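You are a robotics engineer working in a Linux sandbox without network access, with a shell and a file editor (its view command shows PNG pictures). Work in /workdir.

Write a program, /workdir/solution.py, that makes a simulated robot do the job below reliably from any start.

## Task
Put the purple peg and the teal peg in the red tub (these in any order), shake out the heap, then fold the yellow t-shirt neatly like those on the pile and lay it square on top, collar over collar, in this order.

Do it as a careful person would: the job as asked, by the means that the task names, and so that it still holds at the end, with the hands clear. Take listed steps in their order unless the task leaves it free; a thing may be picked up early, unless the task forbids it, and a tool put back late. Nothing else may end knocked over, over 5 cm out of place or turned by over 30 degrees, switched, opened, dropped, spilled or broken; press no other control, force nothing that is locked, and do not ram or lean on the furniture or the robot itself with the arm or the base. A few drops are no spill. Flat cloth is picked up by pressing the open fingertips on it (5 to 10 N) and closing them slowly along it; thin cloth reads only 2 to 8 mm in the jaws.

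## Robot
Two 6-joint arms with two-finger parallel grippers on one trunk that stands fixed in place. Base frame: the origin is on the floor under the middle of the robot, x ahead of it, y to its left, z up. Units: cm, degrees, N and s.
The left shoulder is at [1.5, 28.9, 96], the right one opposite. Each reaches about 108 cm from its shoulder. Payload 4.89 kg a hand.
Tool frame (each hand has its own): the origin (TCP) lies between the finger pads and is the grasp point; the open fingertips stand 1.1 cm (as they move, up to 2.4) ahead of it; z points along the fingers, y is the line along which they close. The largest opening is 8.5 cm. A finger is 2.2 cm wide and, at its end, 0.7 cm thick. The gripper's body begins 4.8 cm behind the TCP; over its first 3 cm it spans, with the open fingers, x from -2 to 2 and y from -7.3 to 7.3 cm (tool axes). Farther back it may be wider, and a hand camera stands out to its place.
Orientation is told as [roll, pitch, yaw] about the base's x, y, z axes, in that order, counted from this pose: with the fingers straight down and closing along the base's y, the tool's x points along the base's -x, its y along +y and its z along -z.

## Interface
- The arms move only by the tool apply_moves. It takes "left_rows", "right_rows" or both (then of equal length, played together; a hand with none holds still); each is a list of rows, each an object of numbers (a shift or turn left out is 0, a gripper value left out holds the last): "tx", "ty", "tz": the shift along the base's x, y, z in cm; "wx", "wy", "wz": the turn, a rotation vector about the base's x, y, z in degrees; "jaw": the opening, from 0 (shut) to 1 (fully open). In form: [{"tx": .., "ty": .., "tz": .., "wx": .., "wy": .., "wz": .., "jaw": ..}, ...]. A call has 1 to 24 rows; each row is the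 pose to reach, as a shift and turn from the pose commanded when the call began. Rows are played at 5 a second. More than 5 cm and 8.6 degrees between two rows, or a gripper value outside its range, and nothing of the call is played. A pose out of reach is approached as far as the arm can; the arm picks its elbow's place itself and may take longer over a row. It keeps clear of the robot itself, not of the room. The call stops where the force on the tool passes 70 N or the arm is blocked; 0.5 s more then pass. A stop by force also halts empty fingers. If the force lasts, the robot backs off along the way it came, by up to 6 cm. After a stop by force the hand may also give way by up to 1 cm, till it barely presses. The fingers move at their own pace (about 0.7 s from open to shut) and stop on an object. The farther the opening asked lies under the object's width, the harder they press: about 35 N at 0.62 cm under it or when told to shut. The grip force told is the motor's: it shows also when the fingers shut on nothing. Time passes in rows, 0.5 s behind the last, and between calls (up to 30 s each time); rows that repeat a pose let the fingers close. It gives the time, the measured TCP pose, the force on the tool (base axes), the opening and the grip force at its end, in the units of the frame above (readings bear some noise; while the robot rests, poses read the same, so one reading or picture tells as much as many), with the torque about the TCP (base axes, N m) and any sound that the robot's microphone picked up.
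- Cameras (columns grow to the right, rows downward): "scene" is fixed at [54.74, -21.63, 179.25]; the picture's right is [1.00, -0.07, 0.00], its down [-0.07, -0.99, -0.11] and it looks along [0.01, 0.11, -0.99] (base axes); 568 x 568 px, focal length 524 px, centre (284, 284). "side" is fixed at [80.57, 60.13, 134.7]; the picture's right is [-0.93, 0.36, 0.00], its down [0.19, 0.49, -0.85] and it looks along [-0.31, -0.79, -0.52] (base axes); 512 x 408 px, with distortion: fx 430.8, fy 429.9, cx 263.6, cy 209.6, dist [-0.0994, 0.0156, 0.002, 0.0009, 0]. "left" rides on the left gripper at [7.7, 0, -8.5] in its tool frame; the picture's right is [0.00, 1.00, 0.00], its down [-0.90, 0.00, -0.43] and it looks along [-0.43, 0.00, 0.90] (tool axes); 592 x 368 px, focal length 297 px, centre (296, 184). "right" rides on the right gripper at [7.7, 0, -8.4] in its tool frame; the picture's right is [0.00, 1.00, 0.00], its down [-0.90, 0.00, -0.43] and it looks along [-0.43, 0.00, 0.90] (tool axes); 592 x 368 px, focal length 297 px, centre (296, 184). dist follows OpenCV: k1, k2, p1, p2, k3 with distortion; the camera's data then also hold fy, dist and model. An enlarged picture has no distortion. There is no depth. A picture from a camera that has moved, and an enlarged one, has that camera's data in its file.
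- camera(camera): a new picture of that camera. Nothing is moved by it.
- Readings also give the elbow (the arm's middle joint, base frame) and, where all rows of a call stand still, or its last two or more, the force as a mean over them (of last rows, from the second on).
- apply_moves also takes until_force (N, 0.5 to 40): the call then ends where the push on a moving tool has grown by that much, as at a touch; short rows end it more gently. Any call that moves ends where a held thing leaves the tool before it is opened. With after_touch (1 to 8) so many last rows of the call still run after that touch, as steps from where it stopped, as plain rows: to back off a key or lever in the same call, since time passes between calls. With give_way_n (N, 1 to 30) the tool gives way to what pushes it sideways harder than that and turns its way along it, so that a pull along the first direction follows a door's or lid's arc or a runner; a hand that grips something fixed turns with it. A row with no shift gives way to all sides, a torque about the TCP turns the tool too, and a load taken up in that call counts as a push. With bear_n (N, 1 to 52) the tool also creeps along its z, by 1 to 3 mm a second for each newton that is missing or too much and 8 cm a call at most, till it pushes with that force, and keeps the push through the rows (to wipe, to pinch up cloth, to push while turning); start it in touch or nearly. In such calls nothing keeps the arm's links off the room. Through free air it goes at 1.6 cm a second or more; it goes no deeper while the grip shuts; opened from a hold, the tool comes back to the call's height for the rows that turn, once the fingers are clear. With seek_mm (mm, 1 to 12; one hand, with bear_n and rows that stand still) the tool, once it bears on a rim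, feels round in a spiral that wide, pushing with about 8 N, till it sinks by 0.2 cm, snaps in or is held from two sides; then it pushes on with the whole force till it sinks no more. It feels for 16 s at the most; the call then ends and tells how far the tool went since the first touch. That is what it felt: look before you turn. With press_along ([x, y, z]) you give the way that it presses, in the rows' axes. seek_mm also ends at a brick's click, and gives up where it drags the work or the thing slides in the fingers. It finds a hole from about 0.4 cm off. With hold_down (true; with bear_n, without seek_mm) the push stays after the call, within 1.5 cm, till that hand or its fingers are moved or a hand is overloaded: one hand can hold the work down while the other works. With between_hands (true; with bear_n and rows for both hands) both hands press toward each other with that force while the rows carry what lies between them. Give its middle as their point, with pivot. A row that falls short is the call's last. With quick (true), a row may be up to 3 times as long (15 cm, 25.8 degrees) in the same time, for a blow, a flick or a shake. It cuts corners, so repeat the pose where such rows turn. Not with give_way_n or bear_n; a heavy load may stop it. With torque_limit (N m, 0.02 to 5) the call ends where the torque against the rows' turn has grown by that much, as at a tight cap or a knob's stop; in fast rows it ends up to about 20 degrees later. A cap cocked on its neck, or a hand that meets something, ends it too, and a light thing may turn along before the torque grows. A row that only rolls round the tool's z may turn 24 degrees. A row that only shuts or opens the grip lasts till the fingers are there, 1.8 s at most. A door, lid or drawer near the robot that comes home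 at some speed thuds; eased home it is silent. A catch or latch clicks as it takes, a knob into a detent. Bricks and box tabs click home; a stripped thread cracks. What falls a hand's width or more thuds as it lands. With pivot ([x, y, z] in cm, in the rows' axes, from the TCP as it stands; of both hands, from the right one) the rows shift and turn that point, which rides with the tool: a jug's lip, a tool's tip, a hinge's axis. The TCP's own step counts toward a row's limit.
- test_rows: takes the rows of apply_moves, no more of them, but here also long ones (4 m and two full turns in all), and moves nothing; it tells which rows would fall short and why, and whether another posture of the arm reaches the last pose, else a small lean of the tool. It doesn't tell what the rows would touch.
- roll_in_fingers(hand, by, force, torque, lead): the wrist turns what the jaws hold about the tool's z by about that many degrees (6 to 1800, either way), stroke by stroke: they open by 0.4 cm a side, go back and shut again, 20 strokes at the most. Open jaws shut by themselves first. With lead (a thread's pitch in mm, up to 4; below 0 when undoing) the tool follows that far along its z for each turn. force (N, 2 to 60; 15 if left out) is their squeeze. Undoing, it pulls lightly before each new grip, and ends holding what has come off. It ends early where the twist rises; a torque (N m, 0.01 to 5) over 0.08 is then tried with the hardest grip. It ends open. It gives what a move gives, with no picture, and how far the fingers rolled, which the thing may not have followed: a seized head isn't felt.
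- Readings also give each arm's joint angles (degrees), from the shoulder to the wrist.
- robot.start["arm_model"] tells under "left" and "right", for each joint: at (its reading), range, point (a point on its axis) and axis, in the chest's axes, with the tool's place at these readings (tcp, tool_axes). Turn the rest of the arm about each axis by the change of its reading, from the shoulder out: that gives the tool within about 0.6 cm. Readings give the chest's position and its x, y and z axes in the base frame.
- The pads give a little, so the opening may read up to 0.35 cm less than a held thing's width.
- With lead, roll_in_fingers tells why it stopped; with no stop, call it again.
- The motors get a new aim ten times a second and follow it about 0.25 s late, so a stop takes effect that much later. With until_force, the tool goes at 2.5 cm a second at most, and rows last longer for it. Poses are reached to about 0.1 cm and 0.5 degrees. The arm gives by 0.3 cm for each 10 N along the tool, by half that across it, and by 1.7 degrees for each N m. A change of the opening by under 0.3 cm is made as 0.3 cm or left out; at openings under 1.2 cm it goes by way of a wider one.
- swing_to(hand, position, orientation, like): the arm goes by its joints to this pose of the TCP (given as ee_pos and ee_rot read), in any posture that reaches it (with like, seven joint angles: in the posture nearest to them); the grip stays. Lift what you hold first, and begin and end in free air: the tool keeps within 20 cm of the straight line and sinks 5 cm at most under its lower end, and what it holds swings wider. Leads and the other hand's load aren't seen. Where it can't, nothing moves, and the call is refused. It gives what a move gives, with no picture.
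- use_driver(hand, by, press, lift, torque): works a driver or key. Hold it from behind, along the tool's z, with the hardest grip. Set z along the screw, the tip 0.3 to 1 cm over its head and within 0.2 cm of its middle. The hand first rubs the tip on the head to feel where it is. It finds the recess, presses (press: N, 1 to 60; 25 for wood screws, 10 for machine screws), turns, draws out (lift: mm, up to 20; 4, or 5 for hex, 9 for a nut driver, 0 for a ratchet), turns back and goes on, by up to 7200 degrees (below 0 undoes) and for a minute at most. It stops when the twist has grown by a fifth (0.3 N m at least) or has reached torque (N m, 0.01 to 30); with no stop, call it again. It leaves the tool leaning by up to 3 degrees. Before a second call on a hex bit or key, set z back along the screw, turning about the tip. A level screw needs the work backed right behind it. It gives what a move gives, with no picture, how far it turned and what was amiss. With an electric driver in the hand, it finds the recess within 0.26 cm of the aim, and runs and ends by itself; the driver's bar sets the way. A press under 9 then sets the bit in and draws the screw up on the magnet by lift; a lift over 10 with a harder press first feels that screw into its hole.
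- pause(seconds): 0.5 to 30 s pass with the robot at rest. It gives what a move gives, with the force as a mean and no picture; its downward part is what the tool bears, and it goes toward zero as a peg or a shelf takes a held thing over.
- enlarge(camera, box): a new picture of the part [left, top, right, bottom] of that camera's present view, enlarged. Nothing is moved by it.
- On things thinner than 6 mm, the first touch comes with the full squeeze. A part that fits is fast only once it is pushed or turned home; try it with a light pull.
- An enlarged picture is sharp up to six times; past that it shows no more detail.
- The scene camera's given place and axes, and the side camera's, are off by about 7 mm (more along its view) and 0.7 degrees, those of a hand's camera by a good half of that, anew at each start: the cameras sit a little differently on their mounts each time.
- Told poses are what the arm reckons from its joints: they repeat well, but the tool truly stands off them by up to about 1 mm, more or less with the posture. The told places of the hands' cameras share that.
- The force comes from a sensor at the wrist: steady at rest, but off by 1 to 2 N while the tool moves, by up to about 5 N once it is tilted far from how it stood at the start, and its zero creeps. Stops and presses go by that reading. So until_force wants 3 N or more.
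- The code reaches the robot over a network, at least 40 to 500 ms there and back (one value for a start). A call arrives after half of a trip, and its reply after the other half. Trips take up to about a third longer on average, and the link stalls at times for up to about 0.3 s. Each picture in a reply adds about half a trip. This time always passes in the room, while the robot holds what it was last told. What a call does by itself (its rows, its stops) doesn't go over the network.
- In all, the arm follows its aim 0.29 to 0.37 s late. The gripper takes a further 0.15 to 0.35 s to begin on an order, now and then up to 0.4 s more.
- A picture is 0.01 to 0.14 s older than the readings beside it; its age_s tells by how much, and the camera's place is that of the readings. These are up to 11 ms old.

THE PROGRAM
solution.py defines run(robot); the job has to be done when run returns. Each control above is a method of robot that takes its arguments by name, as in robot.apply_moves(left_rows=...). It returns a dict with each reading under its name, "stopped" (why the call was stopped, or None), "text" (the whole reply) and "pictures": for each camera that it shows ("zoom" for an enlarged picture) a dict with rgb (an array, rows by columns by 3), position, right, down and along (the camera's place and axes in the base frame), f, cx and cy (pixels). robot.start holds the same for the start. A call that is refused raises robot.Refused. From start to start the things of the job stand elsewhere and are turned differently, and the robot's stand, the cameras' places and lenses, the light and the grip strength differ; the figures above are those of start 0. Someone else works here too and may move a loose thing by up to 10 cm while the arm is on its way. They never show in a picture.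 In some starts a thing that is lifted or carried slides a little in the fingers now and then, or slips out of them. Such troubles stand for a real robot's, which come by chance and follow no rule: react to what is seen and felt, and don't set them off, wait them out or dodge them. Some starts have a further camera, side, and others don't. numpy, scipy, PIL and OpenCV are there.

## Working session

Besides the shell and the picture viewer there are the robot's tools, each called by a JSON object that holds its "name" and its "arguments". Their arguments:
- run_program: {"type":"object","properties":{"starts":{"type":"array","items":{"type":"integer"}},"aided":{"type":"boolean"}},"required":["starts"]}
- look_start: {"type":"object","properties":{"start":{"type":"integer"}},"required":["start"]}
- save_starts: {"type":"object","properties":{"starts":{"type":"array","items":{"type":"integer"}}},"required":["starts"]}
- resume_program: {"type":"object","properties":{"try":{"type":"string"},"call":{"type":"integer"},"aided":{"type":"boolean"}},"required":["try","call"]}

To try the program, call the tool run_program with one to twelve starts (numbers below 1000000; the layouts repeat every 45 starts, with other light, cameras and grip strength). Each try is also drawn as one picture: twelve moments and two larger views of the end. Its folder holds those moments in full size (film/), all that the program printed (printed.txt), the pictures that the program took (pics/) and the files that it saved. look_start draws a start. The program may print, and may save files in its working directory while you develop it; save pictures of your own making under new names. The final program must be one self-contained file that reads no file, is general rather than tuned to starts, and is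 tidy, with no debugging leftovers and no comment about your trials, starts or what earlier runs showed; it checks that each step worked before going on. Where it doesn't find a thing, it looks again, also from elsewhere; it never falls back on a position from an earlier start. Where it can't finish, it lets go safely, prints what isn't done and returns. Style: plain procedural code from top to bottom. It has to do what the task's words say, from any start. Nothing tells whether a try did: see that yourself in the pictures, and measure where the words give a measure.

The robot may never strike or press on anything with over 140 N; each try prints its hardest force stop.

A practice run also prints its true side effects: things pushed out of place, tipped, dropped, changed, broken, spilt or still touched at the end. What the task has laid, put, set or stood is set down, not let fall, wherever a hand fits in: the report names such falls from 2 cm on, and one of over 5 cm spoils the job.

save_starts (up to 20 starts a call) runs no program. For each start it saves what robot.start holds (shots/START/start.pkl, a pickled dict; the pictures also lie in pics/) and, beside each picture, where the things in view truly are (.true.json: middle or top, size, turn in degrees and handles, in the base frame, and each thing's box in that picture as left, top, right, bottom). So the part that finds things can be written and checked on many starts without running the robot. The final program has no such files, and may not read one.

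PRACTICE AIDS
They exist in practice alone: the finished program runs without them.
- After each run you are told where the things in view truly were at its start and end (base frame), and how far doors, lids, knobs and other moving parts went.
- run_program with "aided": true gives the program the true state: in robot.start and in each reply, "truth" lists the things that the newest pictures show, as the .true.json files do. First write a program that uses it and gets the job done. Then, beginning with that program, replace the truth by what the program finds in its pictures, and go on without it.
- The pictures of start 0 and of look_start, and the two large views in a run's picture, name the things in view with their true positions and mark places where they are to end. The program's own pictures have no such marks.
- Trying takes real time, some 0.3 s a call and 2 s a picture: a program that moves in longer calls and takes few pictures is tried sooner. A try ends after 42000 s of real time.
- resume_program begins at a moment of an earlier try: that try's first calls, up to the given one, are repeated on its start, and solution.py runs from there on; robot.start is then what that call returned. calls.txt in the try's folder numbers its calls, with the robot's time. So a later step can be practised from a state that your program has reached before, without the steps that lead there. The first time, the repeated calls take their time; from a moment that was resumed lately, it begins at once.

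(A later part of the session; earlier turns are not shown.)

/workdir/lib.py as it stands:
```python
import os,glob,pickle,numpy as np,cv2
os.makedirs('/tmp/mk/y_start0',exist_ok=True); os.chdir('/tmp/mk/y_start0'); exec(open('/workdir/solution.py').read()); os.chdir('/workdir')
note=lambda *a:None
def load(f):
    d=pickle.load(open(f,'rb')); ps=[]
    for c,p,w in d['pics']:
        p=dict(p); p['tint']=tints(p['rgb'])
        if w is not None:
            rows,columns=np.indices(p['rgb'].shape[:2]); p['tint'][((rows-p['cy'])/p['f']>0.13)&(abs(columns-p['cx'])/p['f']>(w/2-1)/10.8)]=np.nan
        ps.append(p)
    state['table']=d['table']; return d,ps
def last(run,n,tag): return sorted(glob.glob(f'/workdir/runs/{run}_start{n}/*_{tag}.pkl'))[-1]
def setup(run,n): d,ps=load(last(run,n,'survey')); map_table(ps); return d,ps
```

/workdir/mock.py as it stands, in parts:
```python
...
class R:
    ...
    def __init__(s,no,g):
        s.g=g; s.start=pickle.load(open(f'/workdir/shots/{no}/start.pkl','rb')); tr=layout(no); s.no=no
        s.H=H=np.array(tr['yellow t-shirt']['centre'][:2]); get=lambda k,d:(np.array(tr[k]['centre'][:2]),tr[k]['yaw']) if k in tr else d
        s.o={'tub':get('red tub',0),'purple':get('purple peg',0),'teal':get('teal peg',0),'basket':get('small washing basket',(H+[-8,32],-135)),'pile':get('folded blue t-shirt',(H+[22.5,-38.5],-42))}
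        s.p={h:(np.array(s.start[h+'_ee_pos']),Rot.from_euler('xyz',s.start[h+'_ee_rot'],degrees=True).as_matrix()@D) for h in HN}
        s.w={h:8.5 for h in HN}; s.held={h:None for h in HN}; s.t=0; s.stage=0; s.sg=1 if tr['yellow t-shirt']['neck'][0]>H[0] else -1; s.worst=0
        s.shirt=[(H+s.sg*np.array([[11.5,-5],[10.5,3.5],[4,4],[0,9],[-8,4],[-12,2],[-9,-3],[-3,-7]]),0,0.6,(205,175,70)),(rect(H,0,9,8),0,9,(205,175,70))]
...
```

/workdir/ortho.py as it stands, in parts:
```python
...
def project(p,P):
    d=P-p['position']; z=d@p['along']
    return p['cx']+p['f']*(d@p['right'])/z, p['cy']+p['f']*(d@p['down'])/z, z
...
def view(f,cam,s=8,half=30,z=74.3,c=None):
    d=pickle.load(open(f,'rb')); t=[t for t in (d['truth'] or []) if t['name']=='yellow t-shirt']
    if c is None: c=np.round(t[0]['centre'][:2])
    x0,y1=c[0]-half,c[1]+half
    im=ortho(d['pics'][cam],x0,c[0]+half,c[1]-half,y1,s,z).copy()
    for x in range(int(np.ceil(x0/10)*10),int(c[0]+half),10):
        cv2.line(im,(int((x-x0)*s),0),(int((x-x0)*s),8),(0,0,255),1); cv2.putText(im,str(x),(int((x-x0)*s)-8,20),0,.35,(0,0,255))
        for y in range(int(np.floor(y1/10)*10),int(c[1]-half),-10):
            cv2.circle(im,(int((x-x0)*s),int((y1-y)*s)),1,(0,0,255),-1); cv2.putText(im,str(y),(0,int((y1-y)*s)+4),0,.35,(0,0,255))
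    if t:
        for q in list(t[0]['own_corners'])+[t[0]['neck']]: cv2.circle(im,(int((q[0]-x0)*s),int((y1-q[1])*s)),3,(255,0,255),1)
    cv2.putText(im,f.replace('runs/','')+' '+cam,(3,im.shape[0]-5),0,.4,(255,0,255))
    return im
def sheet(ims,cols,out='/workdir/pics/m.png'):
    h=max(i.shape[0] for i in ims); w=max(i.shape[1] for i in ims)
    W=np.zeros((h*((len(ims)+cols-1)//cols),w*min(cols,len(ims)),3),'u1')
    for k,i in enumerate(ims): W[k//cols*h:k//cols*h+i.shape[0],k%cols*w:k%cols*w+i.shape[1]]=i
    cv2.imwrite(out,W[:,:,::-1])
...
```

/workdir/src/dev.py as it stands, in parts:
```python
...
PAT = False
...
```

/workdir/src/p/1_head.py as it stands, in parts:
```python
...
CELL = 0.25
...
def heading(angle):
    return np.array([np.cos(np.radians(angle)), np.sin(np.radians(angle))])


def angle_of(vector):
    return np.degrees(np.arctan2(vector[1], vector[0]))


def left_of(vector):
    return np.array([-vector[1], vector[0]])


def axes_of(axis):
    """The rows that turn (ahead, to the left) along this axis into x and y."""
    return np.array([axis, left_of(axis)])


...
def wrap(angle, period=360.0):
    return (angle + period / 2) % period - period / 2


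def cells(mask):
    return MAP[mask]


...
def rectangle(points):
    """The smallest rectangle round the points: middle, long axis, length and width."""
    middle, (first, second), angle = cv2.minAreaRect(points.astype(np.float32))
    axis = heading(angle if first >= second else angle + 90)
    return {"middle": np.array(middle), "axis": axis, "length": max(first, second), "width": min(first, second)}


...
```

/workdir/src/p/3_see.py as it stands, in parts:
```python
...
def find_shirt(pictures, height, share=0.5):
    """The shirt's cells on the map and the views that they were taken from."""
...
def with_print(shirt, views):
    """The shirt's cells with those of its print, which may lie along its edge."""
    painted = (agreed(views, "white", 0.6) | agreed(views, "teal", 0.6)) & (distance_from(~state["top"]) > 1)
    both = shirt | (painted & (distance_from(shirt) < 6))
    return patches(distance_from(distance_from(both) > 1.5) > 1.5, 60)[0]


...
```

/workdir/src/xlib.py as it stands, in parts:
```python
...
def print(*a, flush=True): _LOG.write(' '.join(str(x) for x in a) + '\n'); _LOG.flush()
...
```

View /workdir/pics/m.png

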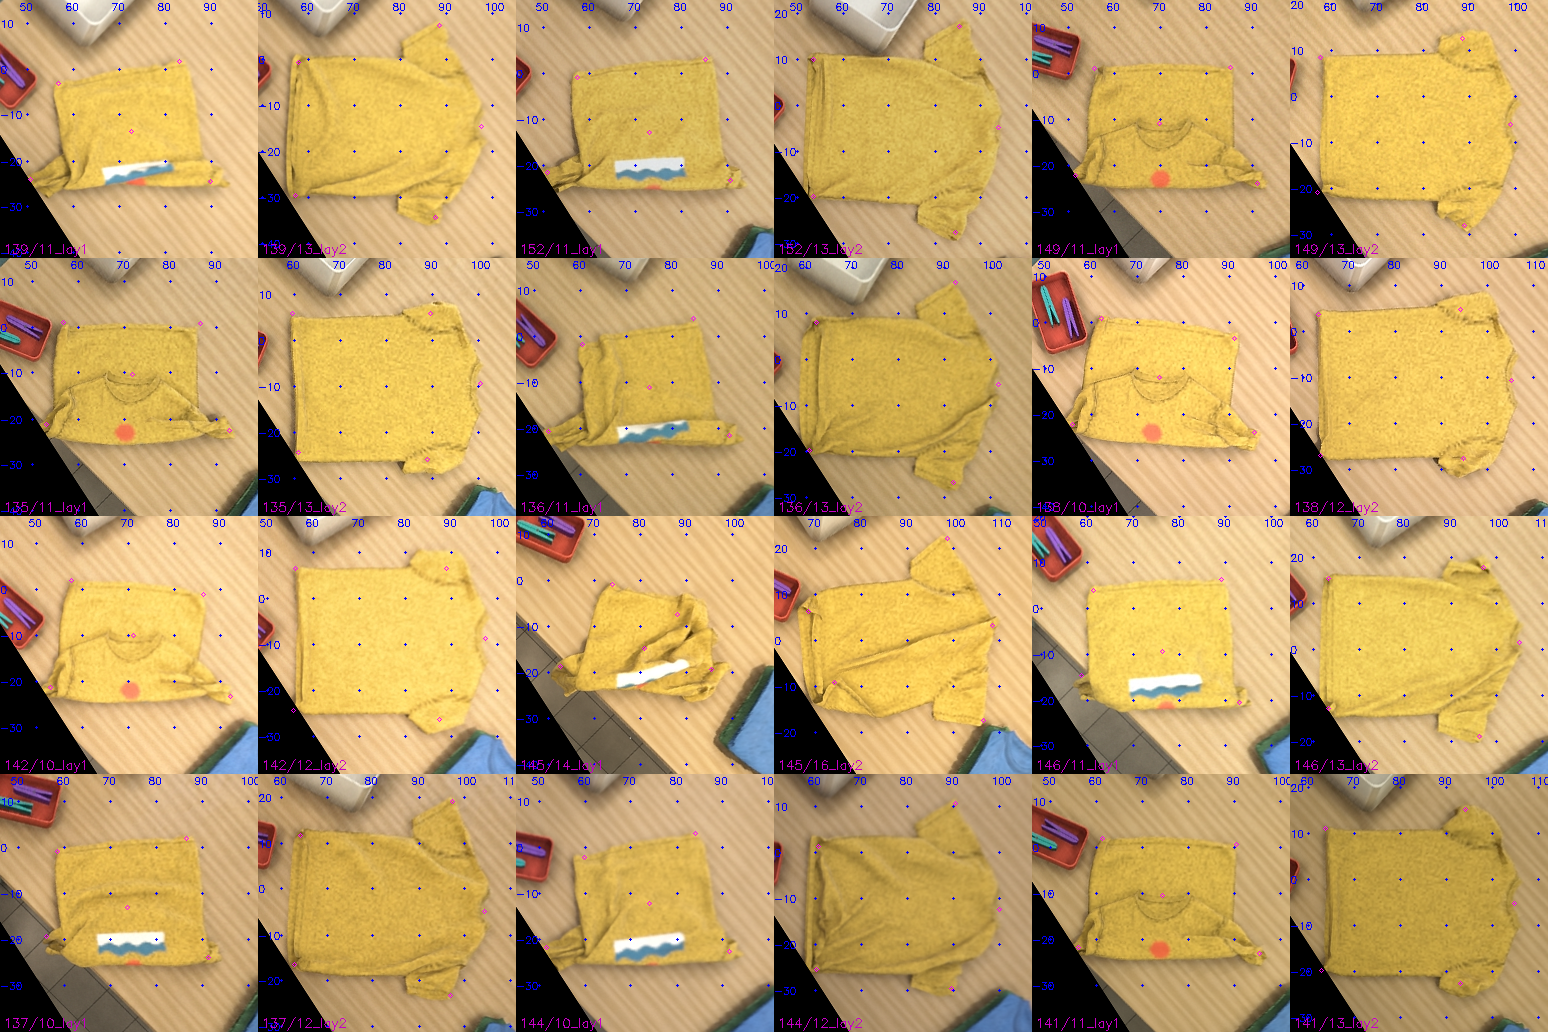

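```bash
cd /workdir && sed -n '/^def scoop/,/^def run/p' runs/008_start7/solution.py | head -90; for n in 7 14 0 16 9 4 17 19 10 3 1 8; do echo "== $n $(head -1 runs/008_start$n/log.txt | cut -c1-120)"; grep -E "scoop|stack|lay_on|TROUBLE" runs/008_start$n/log.txt | grep -v TRUTH | sed -E 's/clk [0-9.]* real [0-9]* \| \[[^|]*//' | cut -c1-170 | head -7; done
```

```text
def scoop_pose(edge, axis, yaw, ahead, opening, lean, floor=0.0):
    """The pose whose lower fingertip touches the floor this far past an edge."""
    across, down = np.sin(np.radians(lean)), np.cos(np.radians(lean))
    short, half = finger_shortening(opening), opening / 2 + 0.7
    return pose(edge + (ahead + short * across + half * down) * axis, floor + half * across - short * down,
                yaw, lean * axis, opening)


def lift_folded(edge, axis):
    """Slides a finger under the last fold, grips it and lifts the shirt until it hangs."""
    yaw = angle_of(axis) + 90
    before = scoop_pose(edge, axis, yaw, -2.0, SCOOP_OPENING, SCOOP_LEAN, 0.05)
    travel({"left": parked("left"), "right": shifted(before, up=2.5)})
    move({"right": before}, pace=0.9)
    if SCOOP_PUSH > -2:
        move({"right": shifted(before, (SCOOP_PUSH + 2) * axis)}, pace=1.0)
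    openings = np.linspace(SCOOP_OPENING, 1.5, 7)
    closing = np.array([scoop_pose(edge, axis, yaw, SCOOP_PUSH + (SCOOP_OPENING - each) * SCOOP_DRIFT, each, SCOOP_LEAN, 0.05)
                        for each in openings])
    closing[:, 6] = np.append(openings[1:], 0)
    play({"right": closing})
    move({"right": shifted(state["right"], opening=0.0)})
    check_grip(["right"])
    hand_shots("scoop", ["right"])  #dev
    tips = state["right"][:2]
    move(*with_leans([{"right": pose(tips + ahead * axis, height, yaw, lean * axis)}
                      for ahead, height, lean in ((1, 8, SCOOP_LEAN), (5, 18, SCOOP_LEAN / 2), (8, state["pile"]["height"] + 26, 0))]),
         pace=3.0)
    check_grip(["right"])
    hand_shots("lifted", ["right"]); fixed_shots("lifted")  #dev


def over_pile(ahead, height, yaw):
    """The pose this far past the pile's near edge and over its top, or as far as the arm reaches."""
    pile = state["pile"]
    poses = np.array([pose(pile["middle"] + (ahead - short - pile["length"] / 2) * pile["axis"], pile["height"] + height,
                           yaw, lean * pile["axis"]) for short in range(16) for lean in range(int(STACK_LEAN), 81, 5)])
    cost = (ahead - (poses[:, :2] - pile["middle"]) @ pile["axis"]) * 0.5 + np.hypot(poses[:, 4], poses[:, 5]) / 20
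    return choose({"right": (poses, cost)})


def lay_on_pile():
    """Turns the hanging shirt round so that its front will be on top, and lays it on the pile."""
    pile = state["pile"]
    yaw = angle_of(pile["axis"]) - 90
    grip = 2.5
    free = pile["length"] - grip
    goals = [over_pile(grip + ahead * free, 0.9 + height * free, yaw)
             for ahead, height in ((0.85, 1.25), (0.85, 0.92), (0.6, 0.72), (0.33, 0.48), (0.12, 0.22), (0, 0))]
    note("stack goals", [((goal["right"][:2] - pile["middle"]) @ pile["axis"] + pile["length"] / 2).round(1) for goal in goals])  #dev
    halfway = (state["right"] + goals[0]["right"]) / 2
    halfway[3:6] = yaw, 0, 0
    move(*with_leans([{"right": halfway}]), goals[0], pace=3.0)
    check_grip(["right"])
    hand_shots("over", ["right"]); fixed_shots("over")  #dev
    move(*goals[1:], pace=2.0)
    hand_shots("down", ["right"]); fixed_shots("down")  #dev
    move({"right": shifted(state["right"], up=0.5, opening=3.0)})
    move({"right": shifted(state["right"], -6 * pile["axis"])}, {"right": shifted(state["right"], -8 * pile["axis"], 8)}, pace=2.0)


def stack_shirt(edge, axis):
    lift_folded(edge, axis)
    lay_on_pile()
    pictures = pile_pictures(state["pile"]["middle"])
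    laid = stacked_rectangle(pictures, "yellow")
    laid["axis"] = collar_end(pictures, laid)
    note("laid", laid["middle"], angle_of(laid["axis"]), laid["length"], laid["width"], laid["height"]); snap("laid")  #dev


def find_pile(pictures):
    for picture in pictures:
        found = patches(coloured(from_above(picture, 3), "blue") & (distance_from(state["top"]) < 3), 60)
        if found:
            return {"middle": cells(found[0]).mean(0)}
    return None


def run(robot):
== 7 variant {SCOOP_LEAN:10 SCOOP_PUSH:-1 SCOOP_OPENING:6 SCOOP_DRIFT:0.3 HALF_SHIFT:1.5 FOLD_FOLLOW:0 HEM_FOLLOW:0 SLEEVE_GR
  . lift_folded<stack_shirt n3  | [75.7 -5.9 74.1 96.4 10.   1. ] F[0.2 0.  2.9] w6.05  
  . lift_folded<stack_shirt n1  | [76.7 -5.8 74.1 96.4 10.   1. ] F[-0.6  0.5  2.8] w6.05  
  . lift_folded<stack_shirt n7  | [75.9 -5.9 74.7 96.2 10.6  1.3] F[ 3.1 -0.1  9.5] w0.93  
  . lift_folded<stack_shirt n1  | [75.9 -5.9 74.7 96.2 10.6  1.3] F[2.8 0.5 9.7] w0.93  
  . lift_folded<stack_shirt n11  | [ 83.7  -5.1 102.9  96.2   5.    0. ] F[ 0.1  0.5 -0.4] w0.83  
stack goals [18.6 18.6 13.8 8.7 4.8 2.5]
  . lay_on_pile<stack_shirt n24  | [ 99.7 -34.1 101.6 -44.8  28.7  27.3] F[0.9 0.4 0.8] w0.64  
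== 14 variant {SCOOP_LEAN:30 SCOOP_PUSH:1.5 SCOOP_OPENING:6 SCOOP_DRIFT:0.15 FOLD_FOLLOW:0.5 HEM_FOLLOW:0 SLEEVE_GRIP:25 FOLD_
TROUBLE the cloth is not in the fingers
== 0 variant {SCOOP_LEAN:45 SCOOP_PUSH:2.5 SCOOP_OPENING:5.5 SCOOP_DRIFT:0 FOLD_FOLLOW:1 HEM_FOLLOW:0.6 SLEEVE_GRIP:25 FOLD_L
TROUBLE a hand fell short of its goal
== 16 variant {SCOOP_LEAN:60 SCOOP_PUSH:3 SCOOP_OPENING:5 SCOOP_DRIFT:0 FOLD_FOLLOW:0 HEM_FOLLOW:0.6 SLEEVE_GRIP:60 FOLD_LEAN:
TROUBLE stopped in row 1 (left hand): the held thing left the tool; the commanded pose is now the measured one
== 9 variant {SCOOP_LEAN:10 SCOOP_PUSH:-1 SCOOP_OPENING:6 SCOOP_DRIFT:0.3 HALF_SHIFT:1.5 FOLD_FOLLOW:0.5 HEM_FOLLOW:0 SLEEVE_
  . lift_folded<stack_shirt n3  | [ 73.1  -3.6  74.1 106.1   9.5   2.8] F[-0.2  0.5  2.7] w6.04  
  . lift_folded<stack_shirt n1  | [ 74.1  -3.3  74.1 106.1   9.6   2.9] F[-1.5 -0.9  1.8] w6.08  
  . lift_folded<stack_shirt n7  | [ 73.1  -3.6  74.4 106.1   9.8   2.8] F[1.2 0.5 3.1] w0.40  
  . lift_folded<stack_shirt n1  | [ 73.1  -3.6  74.4 106.1   9.8   2.8] F[1.1 0.6 3.1] w0.40  
  . lift_folded<stack_shirt n11  | [ 80.8  -1.4 103.2 106.2   5.1   0.2] F[-0.3 -0.1 -1.1] w0.40  
stack goals [19 19 14.2 8.9 4.8 2.5]
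  . lay_on_pile<stack_shirt n24  | [ 99.3 -28.7 102.6 -50.1  27.9  21.6] F[-1.9  1.1 -0.8] w0.40  
== 4 variant {SCOOP_LEAN:30 SCOOP_PUSH:1.5 SCOOP_OPENING:6 SCOOP_DRIFT:0.15 FOLD_FOLLOW:1 HEM_FOLLOW:0 SLEEVE_GRIP:60 FOLD_LE
TROUBLE the cloth is not in the fingers
== 17 variant {SCOOP_LEAN:45 SCOOP_PUSH:2.5 SCOOP_OPENING:5.5 SCOOP_DRIFT:0 FOLD_FOLLOW:0 HEM_FOLLOW:0.6 SLEEVE_GRIP:25 FOLD_L
TROUBLE stopped in row 1 (left hand): the held thing left the tool; the commanded pose is now the measured one
== 19 variant {SCOOP_LEAN:60 SCOOP_PUSH:3 SCOOP_OPENING:5 SCOOP_DRIFT:0 FOLD_FOLLOW:0.5 HEM_FOLLOW:0.6 SLEEVE_GRIP:25 FOLD_LEA
  . lift_folded<stack_shirt n3  | [74.1 -5.  79.2 90.3 60.5  1. ] F[ 2.6 -0.3  1.7] w5.00 stopped in row 3 (right hand): the arm was blocked (forearm on something outside
TROUBLE stopped in row 3 (right hand): the arm was blocked (forearm on something outside); the commanded pose is now the measured one
== 10 variant {SCOOP_LEAN:10 SCOOP_PUSH:-1 SCOOP_OPENING:6 SCOOP_DRIFT:0.3 HALF_SHIFT:1.5 FOLD_FOLLOW:1 HEM_FOLLOW:0 SLEEVE_GR
TROUBLE a hand fell short of its goal
== 3 variant {SCOOP_LEAN:30 SCOOP_PUSH:1.5 SCOOP_OPENING:6 SCOOP_DRIFT:0.15 FOLD_FOLLOW:0 HEM_FOLLOW:0 SLEEVE_GRIP:60 FOLD_LE
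TROUBLE the cloth is not in the fingers
== 1 variant {SCOOP_LEAN:45 SCOOP_PUSH:2.5 SCOOP_OPENING:5.5 SCOOP_DRIFT:0 FOLD_FOLLOW:0.5 HEM_FOLLOW:0.6 SLEEVE_GRIP:60 FOLD
  . lift_folded<stack_shirt n3  | [80.8 -6.7 76.2 78.3 44.1 -9. ] F[-0.4  1.6  2.9] w5.52  
  . lift_folded<stack_shirt n5  | [85.2 -7.6 76.1 78.2 44.  -9.1] F[-1.   1.6  2.6] w5.52  
  . lift_folded<stack_shirt n7  | [83.5 -7.3 75.1 78.2 44.1 -9. ] F[0.5 1.8 4.4] w0.80  
  . lift_folded<stack_shirt n1  | [83.5 -7.3 75.1 78.2 44.1 -9. ] F[0.4 1.8 4.6] w0.80  
  . lift_folded<stack_shirt n12  | [ 91.3  -8.9 105.2  77.8  15.1   5. ] F[-0.1  0.9 -0.1] w0.76  
stack goals [17.4 17.4 13 8.3 4.6 2.5]
  . lay_on_pile<stack_shirt n21  | [104.8 -39.  102.1 -44.9  42.3  42.2] F[-1.2  0.9  1. ] w0.72  
== 8 variant {SCOOP_LEAN:60 SCOOP_PUSH:3 SCOOP_OPENING:5 SCOOP_DRIFT:0 FOLD_FOLLOW:1 HEM_FOLLOW:0.6 SLEEVE_GRIP:60 FOLD_LEAN:
  . lift_folded<stack_shirt n3  | [73.  -8.9 76.7 94.2 60.   4.6] F[-1.  -2.8  2.4] w4.96  
  . lift_folded<stack_shirt n5  | [77.9 -8.5 76.7 94.2 59.7  4.6] F[-3.2 -3.5  3.6] w5.00  
  . lift_folded<stack_shirt n7  | [77.4 -8.7 76.8 93.8 61.2  4.5] F[-0.2 -3.3 -0.2] w0.61 stopped in row 7 (right hand): the arm was blocked (forearm on something outside
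  . lift_folded<stack_shirt n1  | [77.4 -8.7 76.8 93.8 61.2  4.5] F[-0.1 -3.2 -0.1] w0.61  [the right forearm leant on something, up to 53 N hardest press of base, trunk 
  . lift_folded<stack_shirt n11  | [ 85.4  -8.1 102.9  94.2  15.1   0. ] F[ 0.  -0.7 -1.2] w0.48  [the right forearm leant on something, up to 9 N hardest press of base, 
stack goals [18.7 18.7 13.9 8.8 4.8 2.5]
  . lay_on_pile<stack_shirt n24  | [103.7 -41.1 101.7 -42.7  40.4  44.1] F[-2.3 -0.8 -0.5] w0.40  [hardest press of base, trunk or arm so far: 82 N stops so far: 1]
```

```bash
cd /workdir && cat > score.py <<'E'
"""score.py run [starts]: the laid shirt in the frame of the true pile"""
import sys,re
exec(open('/workdir/lib.py').read())
from ortho import sheet
def frame_view(p,c,ax,z,s=11,hw=16,hl=17):
    v,u=np.indices((2*hl*s,2*hw*s)); W=c+((hl-v/s)[...,None]*ax+(hw-u/s)[...,None]*left_of(ax))
    r=np.dstack([W,np.full(u.shape,z)])-p['position']; d=r@p['along']
    return cv2.remap(p['rgb'],(p['cx']+p['f']*(r@p['right'])/d).astype('f4'),(p['cy']+p['f']*(r@p['down'])/d).astype('f4'),cv2.INTER_CUBIC)
ims=[]
for run in sys.argv[1].split(','):
  for dname in sorted(glob.glob(f'/workdir/runs/{run}_start*'),key=lambda s:int(s.split('start')[-1])):
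    n=dname.split('start')[-1]
    if len(sys.argv)>2 and n not in sys.argv[2].split(','): continue
    fs=sorted(glob.glob(dname+'/*_laid.pkl'))
    if not fs: print(n,'-'); continue
    setup(run,n)
    for f in (fs[:1] if run=='012' else fs):
        d,ps=load(f); pile=d['pile']; b=(d['truth'] or {}).get('folded blue t-shirt')
        first=pickle.load(open(sorted(glob.glob(dname+'/*_pile.pkl'))[-1],'rb'))['truth']; b=(first or {}).get('folded blue t-shirt')
        c,ax=(np.array(b['centre'][:2]),heading(b['yaw']+90)) if b else (pile['middle'],pile['axis'])
        m=with_print(*find_shirt(ps,pile['height']+0.8,0.7)); P=(cells(m)-c)@axes_of(ax).T
        lo,hi=P.min(0)-.12,P.max(0)+.12; plo,phi=np.percentile(P,2,0),np.percentile(P,98,0); r=rectangle(P)
        t=(d['truth'] or {}).get('yellow t-shirt'); nk=axes_of(ax)@(np.array(t['neck'][:2])-c) if t else np.zeros(2)
        e=[-lo[0]-11.45,hi[0]-11.45,hi[1]-9.45,-lo[1]-9.45]
        txt='%.1fx%.1f f%+.1f c%+.1f l%+.1f r%+.1f fill%.2f'%(hi[1]-lo[1],hi[0]-lo[0],*e,len(P)*CELL**2/np.prod(hi-lo))
        print(run,n.ljust(4),txt,'own %.1fx%.1f a%+.0f fill %.2f'%(r['width'],r['length'],wrap(angle_of(r['axis']),90),len(P)*CELL**2/(r['width']+.25)/(r['length']+.25)),'out %.1f'%max((plo-lo).max(),(hi-phi).max()),'neck',nk.round(1),t and (round(t['neck'][2]-78.2,1),round(t['top_z']-78.2,1)),'seen pile off',(axes_of(ax)@(pile['middle']-c)).round(1),round(wrap(angle_of(pile['axis'])-angle_of(ax)),1))
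        s=9; im=frame_view(ps[-1] if 'last' in sys.argv else ps[0],c,ax,d['table']+pile['height']+1.0,s).copy(); px=lambda q:(int((16-q[1])*s),int((17-q[0])*s))
        cv2.rectangle(im,px((11.45,9.45)),px((-11.45,-9.45)),(0,0,0),1)
        if t:
            for q in t['own_corners']+[t['neck']]: cv2.circle(im,px(axes_of(ax)@(np.array(q[:2])-c)),2,(255,0,255),1)
        cv2.putText(im,run+'/'+n,(3,12),0,.42,(200,0,200)); cv2.putText(im,txt,(1,im.shape[0]-4),0,.37,(0,0,0)); ims.append(im)
sheet(ims,6 if len(ims)>12 else 4)
E
python3 score.py 012,013 91,92,93,96,100,101,104,107,137,141,144,152,139,136
```

```text
012 91   22.5x21.8 f-0.5 c-0.6 l+0.2 r+3.5 fill0.75 own 20.0x21.8 a-12 fill 0.83 out 2.0 neck [10.6 -6.4] (-1.2, 3.9) seen pile off [-0.9  0.1] 1.3
012 92   21.6x22.3 f-0.7 c+0.1 l+2.5 r+0.2 fill0.83 own 21.3x22.2 a+1 fill 0.83 out 1.7 neck [11.8 -2.5] (-0.2, 3.9) seen pile off [-1.   0.3] 0.6
012 93   20.8x20.7 f-1.3 c-0.9 l+0.9 r+1.0 fill0.74 own 20.0x20.4 a-3 fill 0.76 out 1.2 neck [11.3 -2.1] (-0.4, 3.7) seen pile off [-0.8  0.5] 0.8
012 96   19.1x22.6 f+1.3 c-1.7 l-0.1 r+0.2 fill0.77 own 17.9x21.2 a-9 fill 0.85 out 1.8 neck [12.3 -4.2] (-4.0, 1.2) seen pile off [-0.7  0.2] 1.0
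012 100  21.7x22.3 f+0.6 c-1.2 l+5.5 r-2.7 fill0.72 own 20.2x22.6 a+8 fill 0.74 out 2.4 neck [9.9 5.1] (0.1, 2.9) seen pile off [-0.6  0.2] 1.3
012 101  19.3x17.7 f-1.4 c-3.7 l+1.5 r-1.1 fill0.58 own 17.3x18.8 a+3 fill 0.59 out 1.3 neck [10.5  1.5] (-2.0, 2.5) seen pile off [-0.6 -0.4] -0.2
012 104  21.8x21.2 f-2.6 c+1.0 l+1.9 r+1.0 fill0.81 own 20.9x21.0 a-5 fill 0.83 out 1.7 neck [11.7 -0.1] (-0.4, 3.5) seen pile off [-0.2  0.1] 1.0
012 107  22.6x22.2 f-0.6 c-0.1 l+0.9 r+2.8 fill0.73 own 21.3x22.1 a-5 fill 0.76 out 1.4 neck [11.1 -4. ] (-0.8, 3.5) seen pile off [-0.6 -0.2] 0.5
013 136  20.5x21.1 f-1.4 c-0.5 l+1.7 r-0.1 fill0.78 own 20.2x20.8 a-1 fill 0.79 out 1.6 neck [ 7.8 -3.3] (1.9, 4.2) seen pile off [-0.9 -0. ] 0.9
013 137  18.8x24.4 f-0.1 c+1.6 l-1.4 r+1.3 fill0.52 own 20.0x21.1 a-16 fill 0.55 out 2.1 neck [12.4 -4. ] (-2.8, 4.1) seen pile off [-0.3 -0.5] 0.5
013 139  22.4x21.1 f-1.7 c-0.1 l+2.2 r+1.3 fill0.70 own 19.6x20.7 a+9 fill 0.80 out 2.5 neck [9.8 1.5] (1.4, 5.2) seen pile off [-0.6 -0.2] 0.5
013 141  21.8x21.3 f-1.8 c+0.2 l+2.0 r+0.9 fill0.60 own 21.1x21.2 a+3 fill 0.61 out 1.9 neck [12.  -1.5] (-1.5, 4.5) seen pile off [-0.1 -0.4] 0.9
013 144  23.6x22.8 f+1.4 c-1.5 l+5.1 r-0.4 fill0.80 own 22.3x23.4 a-1 fill 0.80 out 2.3 neck [ 9.5 -0. ] (0.1, 3.5) seen pile off [-0.8  0.1] 0.7
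013 152  21.0x25.7 f+0.7 c+2.1 l+0.9 r+1.2 fill0.73 own 20.2x25.1 a-22 fill 0.76 out 1.8 neck [ 9.5 -5.1] (0.1, 5.1) seen pile off [-0.5  0.1] 0.3
```

View /workdir/pics/m.png

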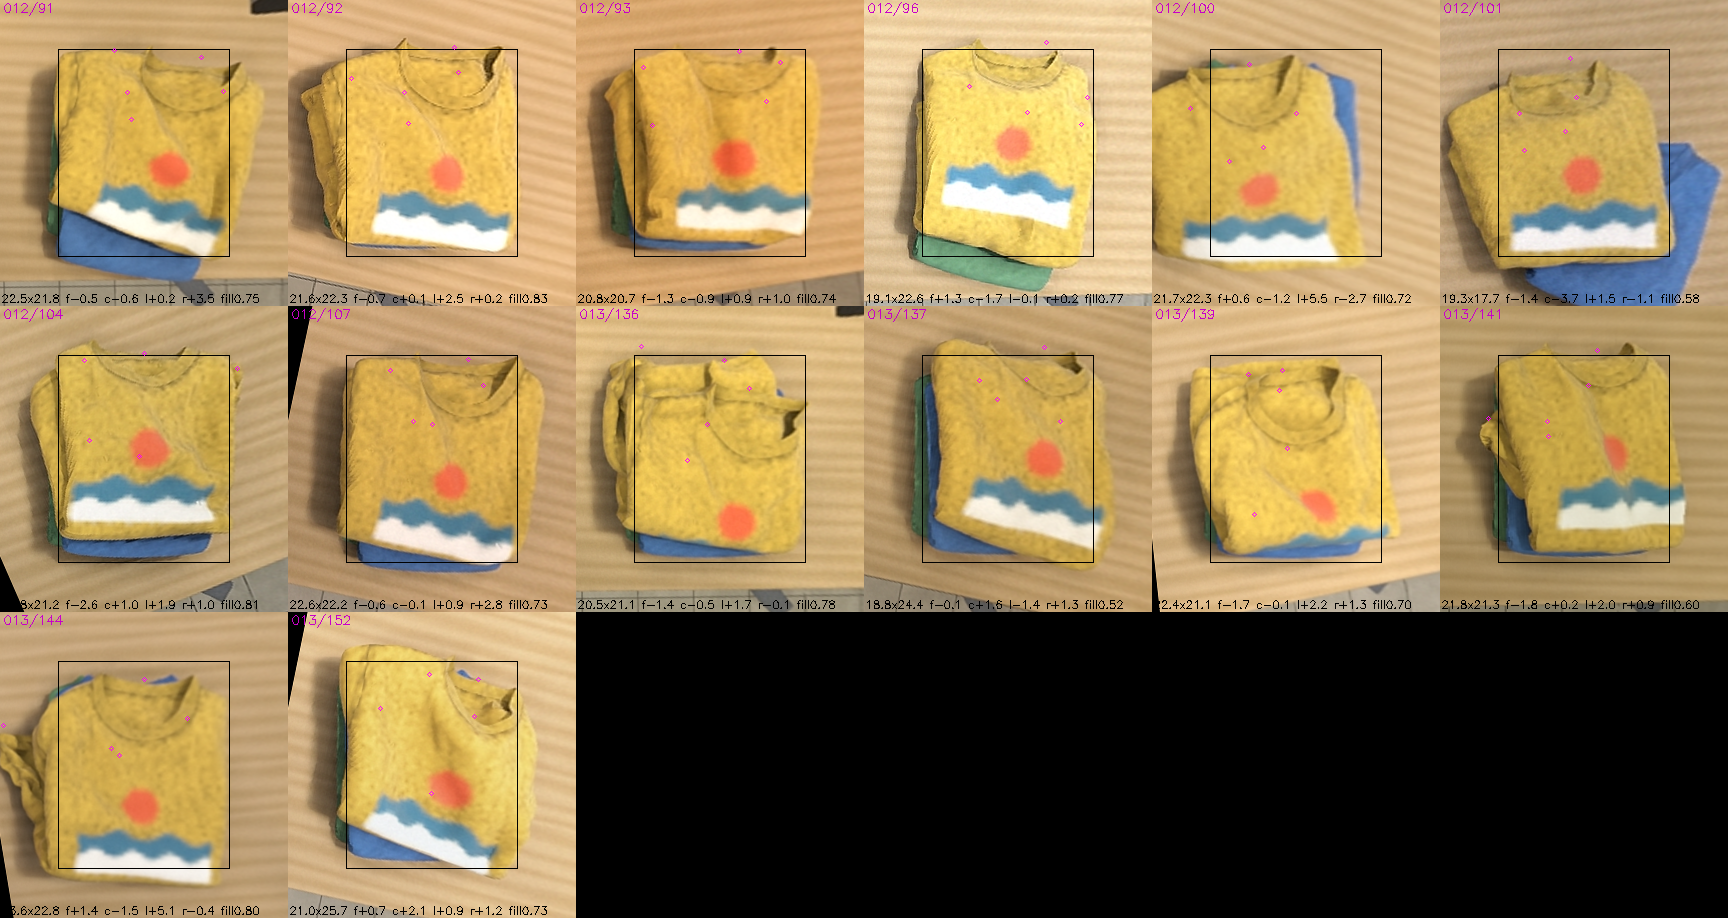

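```bash
cd /workdir && cat > /tmp/dr2.py <<'E'
import sys,glob,re,pickle,numpy as np
np.set_printoptions(precision=1,suppress=True,linewidth=200)
for run in sys.argv[1:]:
  for d in sorted(glob.glob(f'/workdir/runs/{run}_start*')):
    L=open(d+'/log.txt').read().split('\n')
    if not any(l.startswith('laid') for l in L) or 'FLIP:H' in L[0] or 'FLIP:C' in L[0]: continue
    fs=sorted(glob.glob(d+'/*.pkl'))
    fb=[f for f in fs if f.endswith(('bundle.pkl'))][-1]; fl=[f for f in fs if f.endswith(('laid.pkl'))][0]
    def hands(l): return [np.array(x.split(),float) for x in re.findall(r'\| \[([^\]]*)\]',l)]
    p=[l for l in L if l.startswith('  . pinch<pinch_edge')][-1]; t=[l for l in L if l.startswith('  . draw_onto')][-1]
    print(d.split('/')[-1].ljust(13),re.sub(r'[A-Z_]{5,}:|PAT:True','',L[0][8:]).ljust(18))
    R0=None
    for f in [fb]+[f for f in fs if f.endswith('dragH.pkl')]+[fl]:
        D=pickle.load(open(f,'rb')); tr=(D['truth'] or {}).get('yellow t-shirt')
        if not tr: continue
        m=hands(p)[1][:3] if f==fb else hands(t)[1][:3] if f==fl else D['hands']['right'][:3]
        P=np.array(tr['own_corners']+[tr['neck'],tr['centre']])-m; r=np.linalg.norm(P,axis=1); a=np.degrees(np.arctan2(P[:,1],P[:,0])); a=(a-a[4]+180)%360-180
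        if R0 is None: R0,A0=r,a
        print('   ',f.split('_')[-1][:-4].ljust(7),'hand',m,'dr',r-R0,'da(rel neck)',np.round(a-A0))
E
python3 /tmp/dr2.py 012 013
```

```text
012_start100  {0 2.5  6}        
    bundle  hand [95.9  5.7 75.1] dr [0. 0. 0. 0. 0. 0.] da(rel neck) [0. 0. 0. 0. 0. 0.]
    dragH   hand [109.7 -22.7  80.4] dr [0.7 0.6 0.1 1.  0.4 0.5] da(rel neck) [ 1. -1.  0.  0.  0.  0.]
    dragH   hand [111.3 -34.9  80.4] dr [ 1.7  1.4  0.7  1.8 -0.9  0.9] da(rel neck) [2. 3. 2. 6. 0. 1.]
    dragH   hand [111.5 -42.4  80.4] dr [2.4 1.4 0.8 2.1 0.8 1.2] da(rel neck) [1. 2. 2. 5. 0. 0.]
    laid    hand [111.6 -42.4  80.4] dr [2.4 1.4 0.9 2.1 0.8 1.3] da(rel neck) [1. 2. 2. 5. 0. 0.]
012_start101  {40 2.5  3}       
    bundle  hand [91.3  5.4 75.2] dr [0. 0. 0. 0. 0. 0.] da(rel neck) [0. 0. 0. 0. 0. 0.]
    dragH   hand [109.6 -21.8  80.4] dr [ 2.2  1.9 -0.   1.8  1.3  0.8] da(rel neck) [ 0. -2.  1. -2.  0. -0.]
    dragH   hand [111.2 -34.1  80.4] dr [3.3 3.  0.2 2.4 1.2 1.2] da(rel neck) [2. 7. 3. 1. 0. 0.]
    dragH   hand [106.7 -42.7  78.9] dr [3.8 3.5 0.4 2.5 1.6 1.3] da(rel neck) [ 3. 12.  5.  4.  0. -0.]
    laid    hand [106.8 -42.7  79.3] dr [3.8 3.6 0.5 2.6 1.5 1.5] da(rel neck) [ 3. 12.  5.  4.  0.  1.]
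012_start104  {0 4.5  3}        
    bundle  hand [86.9 -2.9 74.8] dr [0. 0. 0. 0. 0. 0.] da(rel neck) [0. 0. 0. 0. 0. 0.]
    dragH   hand [110.5 -31.2  82.5] dr [0.3 2.  0.2 0.1 0.8 0.1] da(rel neck) [ 2. -4. -0.  3.  0.  1.]
    dragH   hand [106.8 -44.6  82.5] dr [2.3 2.1 1.2 1.2 1.4 1. ] da(rel neck) [ 1.  3. -4. -2.  0. -2.]
    dragH   hand [ 99.6 -53.7  79. ] dr [2.4 2.5 1.1 1.8 1.1 1.1] da(rel neck) [-1.  6. -2. -2.  0. -3.]
    laid    hand [ 99.6 -53.7  79.2] dr [2.4 2.4 1.2 1.7 1.2 1.1] da(rel neck) [-1.  6. -3. -2.  0. -3.]
012_start107  {40 4.5  6}       
    bundle  hand [80.7 -9.1 74.7] dr [0. 0. 0. 0. 0. 0.] da(rel neck) [0. 0. 0. 0. 0. 0.]
    dragH   hand [101.1 -37.7  82.2] dr [1.1 1.4 0.4 2.  0.6 0.8] da(rel neck) [ 1. -1.  2. -0.  0.  1.]
    dragH   hand [ 99.5 -49.1  82. ] dr [2.5 1.8 0.5 2.6 0.  1.1] da(rel neck) [ 1.  4.  0. -2.  0. -2.]
    dragH   hand [ 97.9 -55.5  78.7] dr [3.5 2.3 1.1 3.1 0.5 1.6] da(rel neck) [-0.  7. -0. -2.  0. -3.]
    laid    hand [ 97.8 -55.4  79.1] dr [3.5 2.2 0.9 3.  0.4 1.5] da(rel neck) [ 0.  7.  0. -2.  0. -3.]
012_start91   {40 2.5  3}       
    bundle  hand [84.8 -5.4 74.8] dr [0. 0. 0. 0. 0. 0.] da(rel neck) [0. 0. 0. 0. 0. 0.]
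    dragH   hand [105.3 -36.7  80.6] dr [0.8 1.6 0.7 0.4 0.8 0.4] da(rel neck) [ 1.  0. -2. -0.  0. -2.]
    dragH   hand [101.3 -48.5  80.6] dr [2.  2.7 0.8 1.7 1.  1. ] da(rel neck) [-0.  3. -3. -0.  0. -4.]
    dragH   hand [ 97.6 -54.8  79.1] dr [2.2 3.  1.1 2.  1.1 1.3] da(rel neck) [-2.  5. -3. -1.  0. -4.]
    laid    hand [ 97.6 -54.8  79.3] dr [2.3 3.1 1.2 2.2 1.1 1.5] da(rel neck) [-2.  5. -3. -2.  0. -4.]
012_start92   {0 4.5  6}        
    bundle  hand [86.9 -4.7 74.7] dr [0. 0. 0. 0. 0. 0.] da(rel neck) [0. 0. 0. 0. 0. 0.]
    dragH   hand [106.2 -32.3  82.2] dr [1.4 1.7 0.3 1.5 0.6 0.8] da(rel neck) [ 2. -1.  3.  1.  0.  1.]
    dragH   hand [107.2 -44.5  82.2] dr [ 3.7  3.3  0.8  3.7 -0.3  1.4] da(rel neck) [ 1.  6.  4.  0.  0. -1.]
    dragH   hand [107.6 -51.8  78.7] dr [4.8 3.2 1.2 4.1 0.8 1.8] da(rel neck) [ 0.  7.  3. -1.  0. -2.]
    laid    hand [107.6 -51.6  79.2] dr [4.6 3.1 1.1 4.  0.8 1.6] da(rel neck) [ 0.  7.  4. -1.  0. -3.]
012_start93   {40 4.5  3}       
    bundle  hand [86.6 -8.6 74.7] dr [0. 0. 0. 0. 0. 0.] da(rel neck) [0. 0. 0. 0. 0. 0.]
    dragH   hand [108.  -22.2  76.9] dr [0.3 1.2 0.5 0.1 0.5 0.1] da(rel neck) [ 0. -0. -1.  0.  0. -1.]
    dragH   hand [111.5 -39.7  82.3] dr [0.5 1.7 0.9 0.3 0.7 0.6] da(rel neck) [ 2. -2. -4.  2.  0. -1.]
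    dragH   hand [105.3 -59.8  78.8] dr [2.8 3.4 1.6 1.4 0.6 1.1] da(rel neck) [ 1.  7.  4.  1.  0. -2.]
    laid    hand [105.4 -59.7  79.3] dr [2.6 3.3 1.4 1.3 0.4 0.9] da(rel neck) [ 2.  7.  4.  2.  0. -2.]
012_start96   {40 2.5  6}       
    bundle  hand [87.6 -7.1 74.9] dr [0. 0. 0. 0. 0. 0.] da(rel neck) [0. 0. 0. 0. 0. 0.]
    dragH   hand [106.8 -37.9  80.2] dr [0.8 1.7 1.2 0.9 0.5 0.5] da(rel neck) [ 0. -2. -1. -1.  0. -2.]
    dragH   hand [102.7 -49.   80.2] dr [1.  1.7 1.4 1.3 0.4 0.7] da(rel neck) [-1.  1.  2. -2.  0. -2.]
    dragH   hand [ 99.3 -54.9  78.7] dr [2.  2.2 3.7 2.2 0.7 1.1] da(rel neck) [-2.  3.  3. -1.  0. -3.]
    laid    hand [ 99.4 -54.7  79.3] dr [2.  2.2 3.7 2.  0.6 1.2] da(rel neck) [-2.  3.  3. -1.  0. -3.]
013_start137  {FLIP:F 14 40 1.2}
    bundle  hand [87.2 -4.6 75. ] dr [0. 0. 0. 0. 0. 0.] da(rel neck) [0. 0. 0. 0. 0. 0.]
    dragH   hand [107.7 -27.3  92. ] dr [3.  4.9 0.9 4.9 0.  1.4] da(rel neck) [ 16. -78.  11. -20.   0.  23.]
    dragH   hand [108.8 -42.3  92. ] dr [3.9 4.1 0.6 5.6 1.4 1.6] da(rel neck) [ 6. -6.  4. -0.  0.  5.]
    dragH   hand [106.9 -52.7  79.2] dr [4.6 2.4 1.  6.3 0.8 1.5] da(rel neck) [-5.  7. -7. -5.  0. -8.]
    laid    hand [107.  -52.6  79.6] dr [4.5 2.3 1.  6.3 0.7 1.4] da(rel neck) [-5.  7. -6. -5.  0. -7.]
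013_start141  {FLIP:F 14 0 1.2} 
    bundle  hand [86.4 -3.9 74.8] dr [0. 0. 0. 0. 0. 0.] da(rel neck) [0. 0. 0. 0. 0. 0.]
    dragH   hand [104.9 -28.   91.8] dr [1.2 4.5 3.2 3.7 0.2 1.6] da(rel neck) [ 56. -11.  33.  47.   0.  43.]
    dragH   hand [103.9 -43.6  91.8] dr [3.7 4.3 3.3 3.9 0.8 1.9] da(rel neck) [12.  8. 13.  6.  0.  6.]
    dragH   hand [100.7 -54.   79. ] dr [4.1 4.3 4.  4.5 0.8 1.9] da(rel neck) [ 2. 11.  6. -4.  0. -4.]
    laid    hand [100.7 -54.   79.1] dr [4.2 4.2 4.  4.5 0.6 1.9] da(rel neck) [ 2. 11.  6. -4.  0. -4.]
013_start144  {FLIP:F 6 0 1.2}  
    bundle  hand [88.2 -2.7 74.7] dr [0. 0. 0. 0. 0. 0.] da(rel neck) [0. 0. 0. 0. 0. 0.]
    dragH   hand [104.9 -32.4  84. ] dr [0.3 1.3 0.7 1.6 0.3 0.5] da(rel neck) [ 4. -2.  3.  3.  0.  5.]
    dragH   hand [101.6 -47.1  84. ] dr [ 2.4  2.8  1.3  3.4 -0.1  1.1] da(rel neck) [5. 4. 3. 1. 0. 1.]
    dragH   hand [ 95.7 -56.   79.2] dr [4.4 3.  1.5 3.6 0.8 1.4] da(rel neck) [ 3.  4.  1.  0.  0. -1.]
    laid    hand [ 95.7 -56.   79.3] dr [4.5 3.1 1.7 3.7 0.9 1.5] da(rel neck) [ 3.  4.  1.  0.  0. -1.]
```

```bash
cd /workdir && for d in runs/012_start* runs/013_start*; do grep -q "^laid" $d/log.txt || continue; echo "$d $(head -1 $d/log.txt | cut -c9-60)"; grep -E "^  \. (pinch<pinch_edge|draw_onto)" $d/log.txt | tail -5 | sed -E 's/.*\| \[[^|]*F(\[[^]]*\]) (w[0-9.]*).*/\1 \2/' | tr '\n' ' '; echo; done
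```

```text
runs/012_start100 {CORNER_TWIST:0 DRAG_LIFT:2.5 PAT:True FLIP_DRAG:6}
[-0.4 -1.6  8.8] w5.12 [ 1.1 -2.4  7.3] w0.72 [ 1.5 -0.5  0.1] w0.68 [ 0.8 -0.8  0.6] w0.68 [ 1.1 -1.3  0.6] w0.64 
runs/012_start101 {CORNER_TWIST:40 DRAG_LIFT:2.5 PAT:True FLIP_DRAG:3}
[-0.2 -0.4  9.1] w5.07 [2.3 0.2 9.3] w0.67 [-0.2  1.5 -0.4] w0.63 [-0.1  1.5 -0.6] w0.63 [1.9 2.2 4.1] w0.63 
runs/012_start104 {CORNER_TWIST:0 DRAG_LIFT:4.5 PAT:True FLIP_DRAG:3}
[-1.9  0.7  8.5] w5.12 [ 0.7 -2.3  8.8] w0.80 [-0.4  0.3  0.3] w0.72 [-0.8  0.6  0.5] w0.72 [1.2 1.2 2.8] w0.75 
runs/012_start107 {CORNER_TWIST:40 DRAG_LIFT:4.5 PAT:True FLIP_DRAG:6}
[-1.6 -0.3 11.6] w5.12 [-1.6 -0.9 11.6] w0.79 [-0.9  1.3  0. ] w0.76 [-0.3  1.1 -0.4] w0.76 [-1.   3.3  3.8] w0.76 
runs/012_start91 {CORNER_TWIST:40 DRAG_LIFT:2.5 PAT:True FLIP_DRAG:3}
[-1.8 -0.3 11.7] w5.11 [ 2.2  0.2 10.8] w0.74 [-0.2  1.8 -0.7] w0.70 [-0.6  2.  -0.8] w0.70 [0.2 3.1 3.8] w0.74 
runs/012_start92 {CORNER_TWIST:0 DRAG_LIFT:4.5 PAT:True FLIP_DRAG:6}
[-1.4 -0.9  9.1] w5.11 [ 1.  -2.3 10.6] w0.72 [ 0.3 -0.7 -1.1] w0.67 [ 0.6 -0.2 -0.7] w0.67 [-1.7  3.6  7.3] w0.67 
runs/012_start93 {CORNER_TWIST:40 DRAG_LIFT:4.5 PAT:True FLIP_DRAG:3}
[-1.1 -0.3 11. ] w5.11 [ 0.6 -0.1 12.2] w0.49 [-1.9 -1.6  1. ] w0.45 [-2.4 -1.2  0.8] w0.45 [1.8 2.5 8.3] w0.45 
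runs/012_start96 {CORNER_TWIST:40 DRAG_LIFT:2.5 PAT:True FLIP_DRAG:6}
[-1.9 -1.  11.7] w5.08 [ 2.6 -0.3 12. ] w0.60 [0.1 2.5 1.1] w0.56 [0.5 1.2 0.5] w0.56 [1.7 5.  8.8] w0.60 
runs/013_start135 {FLIP:H DRAG_LIFT:6 CORNER_TWIST:90 LENGTH_MARGIN:0.
[-1.7 -1.3 14. ] w5.11 [ 1.1  2.4 14.5] w0.63 [-0.1 -1.  -0.4] w0.52 [ 0.1 -0.8 -1. ] w0.48 [-1.2  3.2  8.4] w0.48 
runs/013_start136 {FLIP:H DRAG_LIFT:10 CORNER_TWIST:40 LENGTH_MARGIN:0
[-2.5 -0.9 12.1] w5.15 [ 1.7  1.1 12.7] w0.67 [ 1.   0.9 -0.3] w0.59 [ 0.9  1.5 -0.1] w0.56 [0.6 2.5 2.7] w0.64 
runs/013_start137 {FLIP:F DRAG_LIFT:14 CORNER_TWIST:40 LENGTH_MARGIN:1
[-3.4  0.  13.9] w5.12 [ 2.7  0.1 15.1] w0.56 [ 1.6 -1.4  0.1] w0.52 [ 1.4 -0.7 -0.3] w0.48 [1.9 3.  9.2] w0.52 
runs/013_start138 {FLIP:H DRAG_LIFT:14 CORNER_TWIST:90 LENGTH_MARGIN:0
[-3.5 -1.1 14.6] w5.15 [ 0.5  1.8 14.4] w0.47 [ 0.2  1.3 -3.2] w0.43 [ 0.   0.6 -2.3] w0.43 [2.1 2.2 3.8] w0.43 
runs/013_start139 {FLIP:C DRAG_LIFT:10 CORNER_TWIST:0 LENGTH_MARGIN:1.
[ 1.5  0.8 12.4] w0.89 [-0.5 -0.6 -0.8] w0.76 [-0.7 -1.  -1.2] w0.76 [-0.6 -0.2 -0.4] w0.76 [-0.3  1.1  2.5] w0.76 
runs/013_start141 {FLIP:F DRAG_LIFT:14 CORNER_TWIST:0 LENGTH_MARGIN:1.
[-2.6  0.6 11. ] w5.21 [ 1.6 -2.5 10.9] w0.81 [ 0.3  1.5 -0.1] w0.73 [0.1 2.1 0.5] w0.73 [0.3 2.9 3.3] w0.73 
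runs/013_start142 {FLIP:H DRAG_LIFT:20 CORNER_TWIST:40 LENGTH_MARGIN:0
[-4.1 -2.8 19.2] w5.24 [ 2.2  0.1 19.7] w0.76 [ 0.2  0.4 -1.2] w0.68 [ 0.6  0.1 -0.5] w0.68 [-0.4  3.   8.7] w0.76 
runs/013_start144 {FLIP:F DRAG_LIFT:6 CORNER_TWIST:0 LENGTH_MARGIN:1.2
[-1.3 -0.8  8.1] w5.12 [ 1.4 -1.4  7.7] w0.59 [ 0.1  0.5 -0.4] w0.56 [ 0.3  1.  -0.2] w0.56 [0.  1.7 0.5] w0.53 
runs/013_start145 {FLIP:H DRAG_LIFT:10 CORNER_TWIST:0 LENGTH_MARGIN:0.
[-3.2  0.2 14.7] w5.15 [ 1.2 -0.2 14.6] w0.85 [-1.6 -1.3 -2. ] w0.76 [-1.2 -0.3 -0.7] w0.76 [-0.9 -0.8 -0.4] w0.76 
runs/013_start146 {FLIP:H DRAG_LIFT:10 CORNER_TWIST:90 LENGTH_MARGIN:0
[-1.1 -1.4 11.4] w5.12 [ 0.2  0.3 12.2] w0.68 [2.1 0.1 0.2] w0.56 [2.3 1.1 0. ] w0.56 [4.9 2.8 7.7] w0.56 
runs/013_start152 {FLIP:C DRAG_LIFT:14 CORNER_TWIST:90 LENGTH_MARGIN:1
[-1.   2.  11.6] w0.45 [ 0.5 -0.5 -0.2] w0.35 [ 0.2 -0.6 -0.6] w0.35 [ 0.8  0.  -0.8] w0.35 [0.4 1.3 2. ] w0.35 
```

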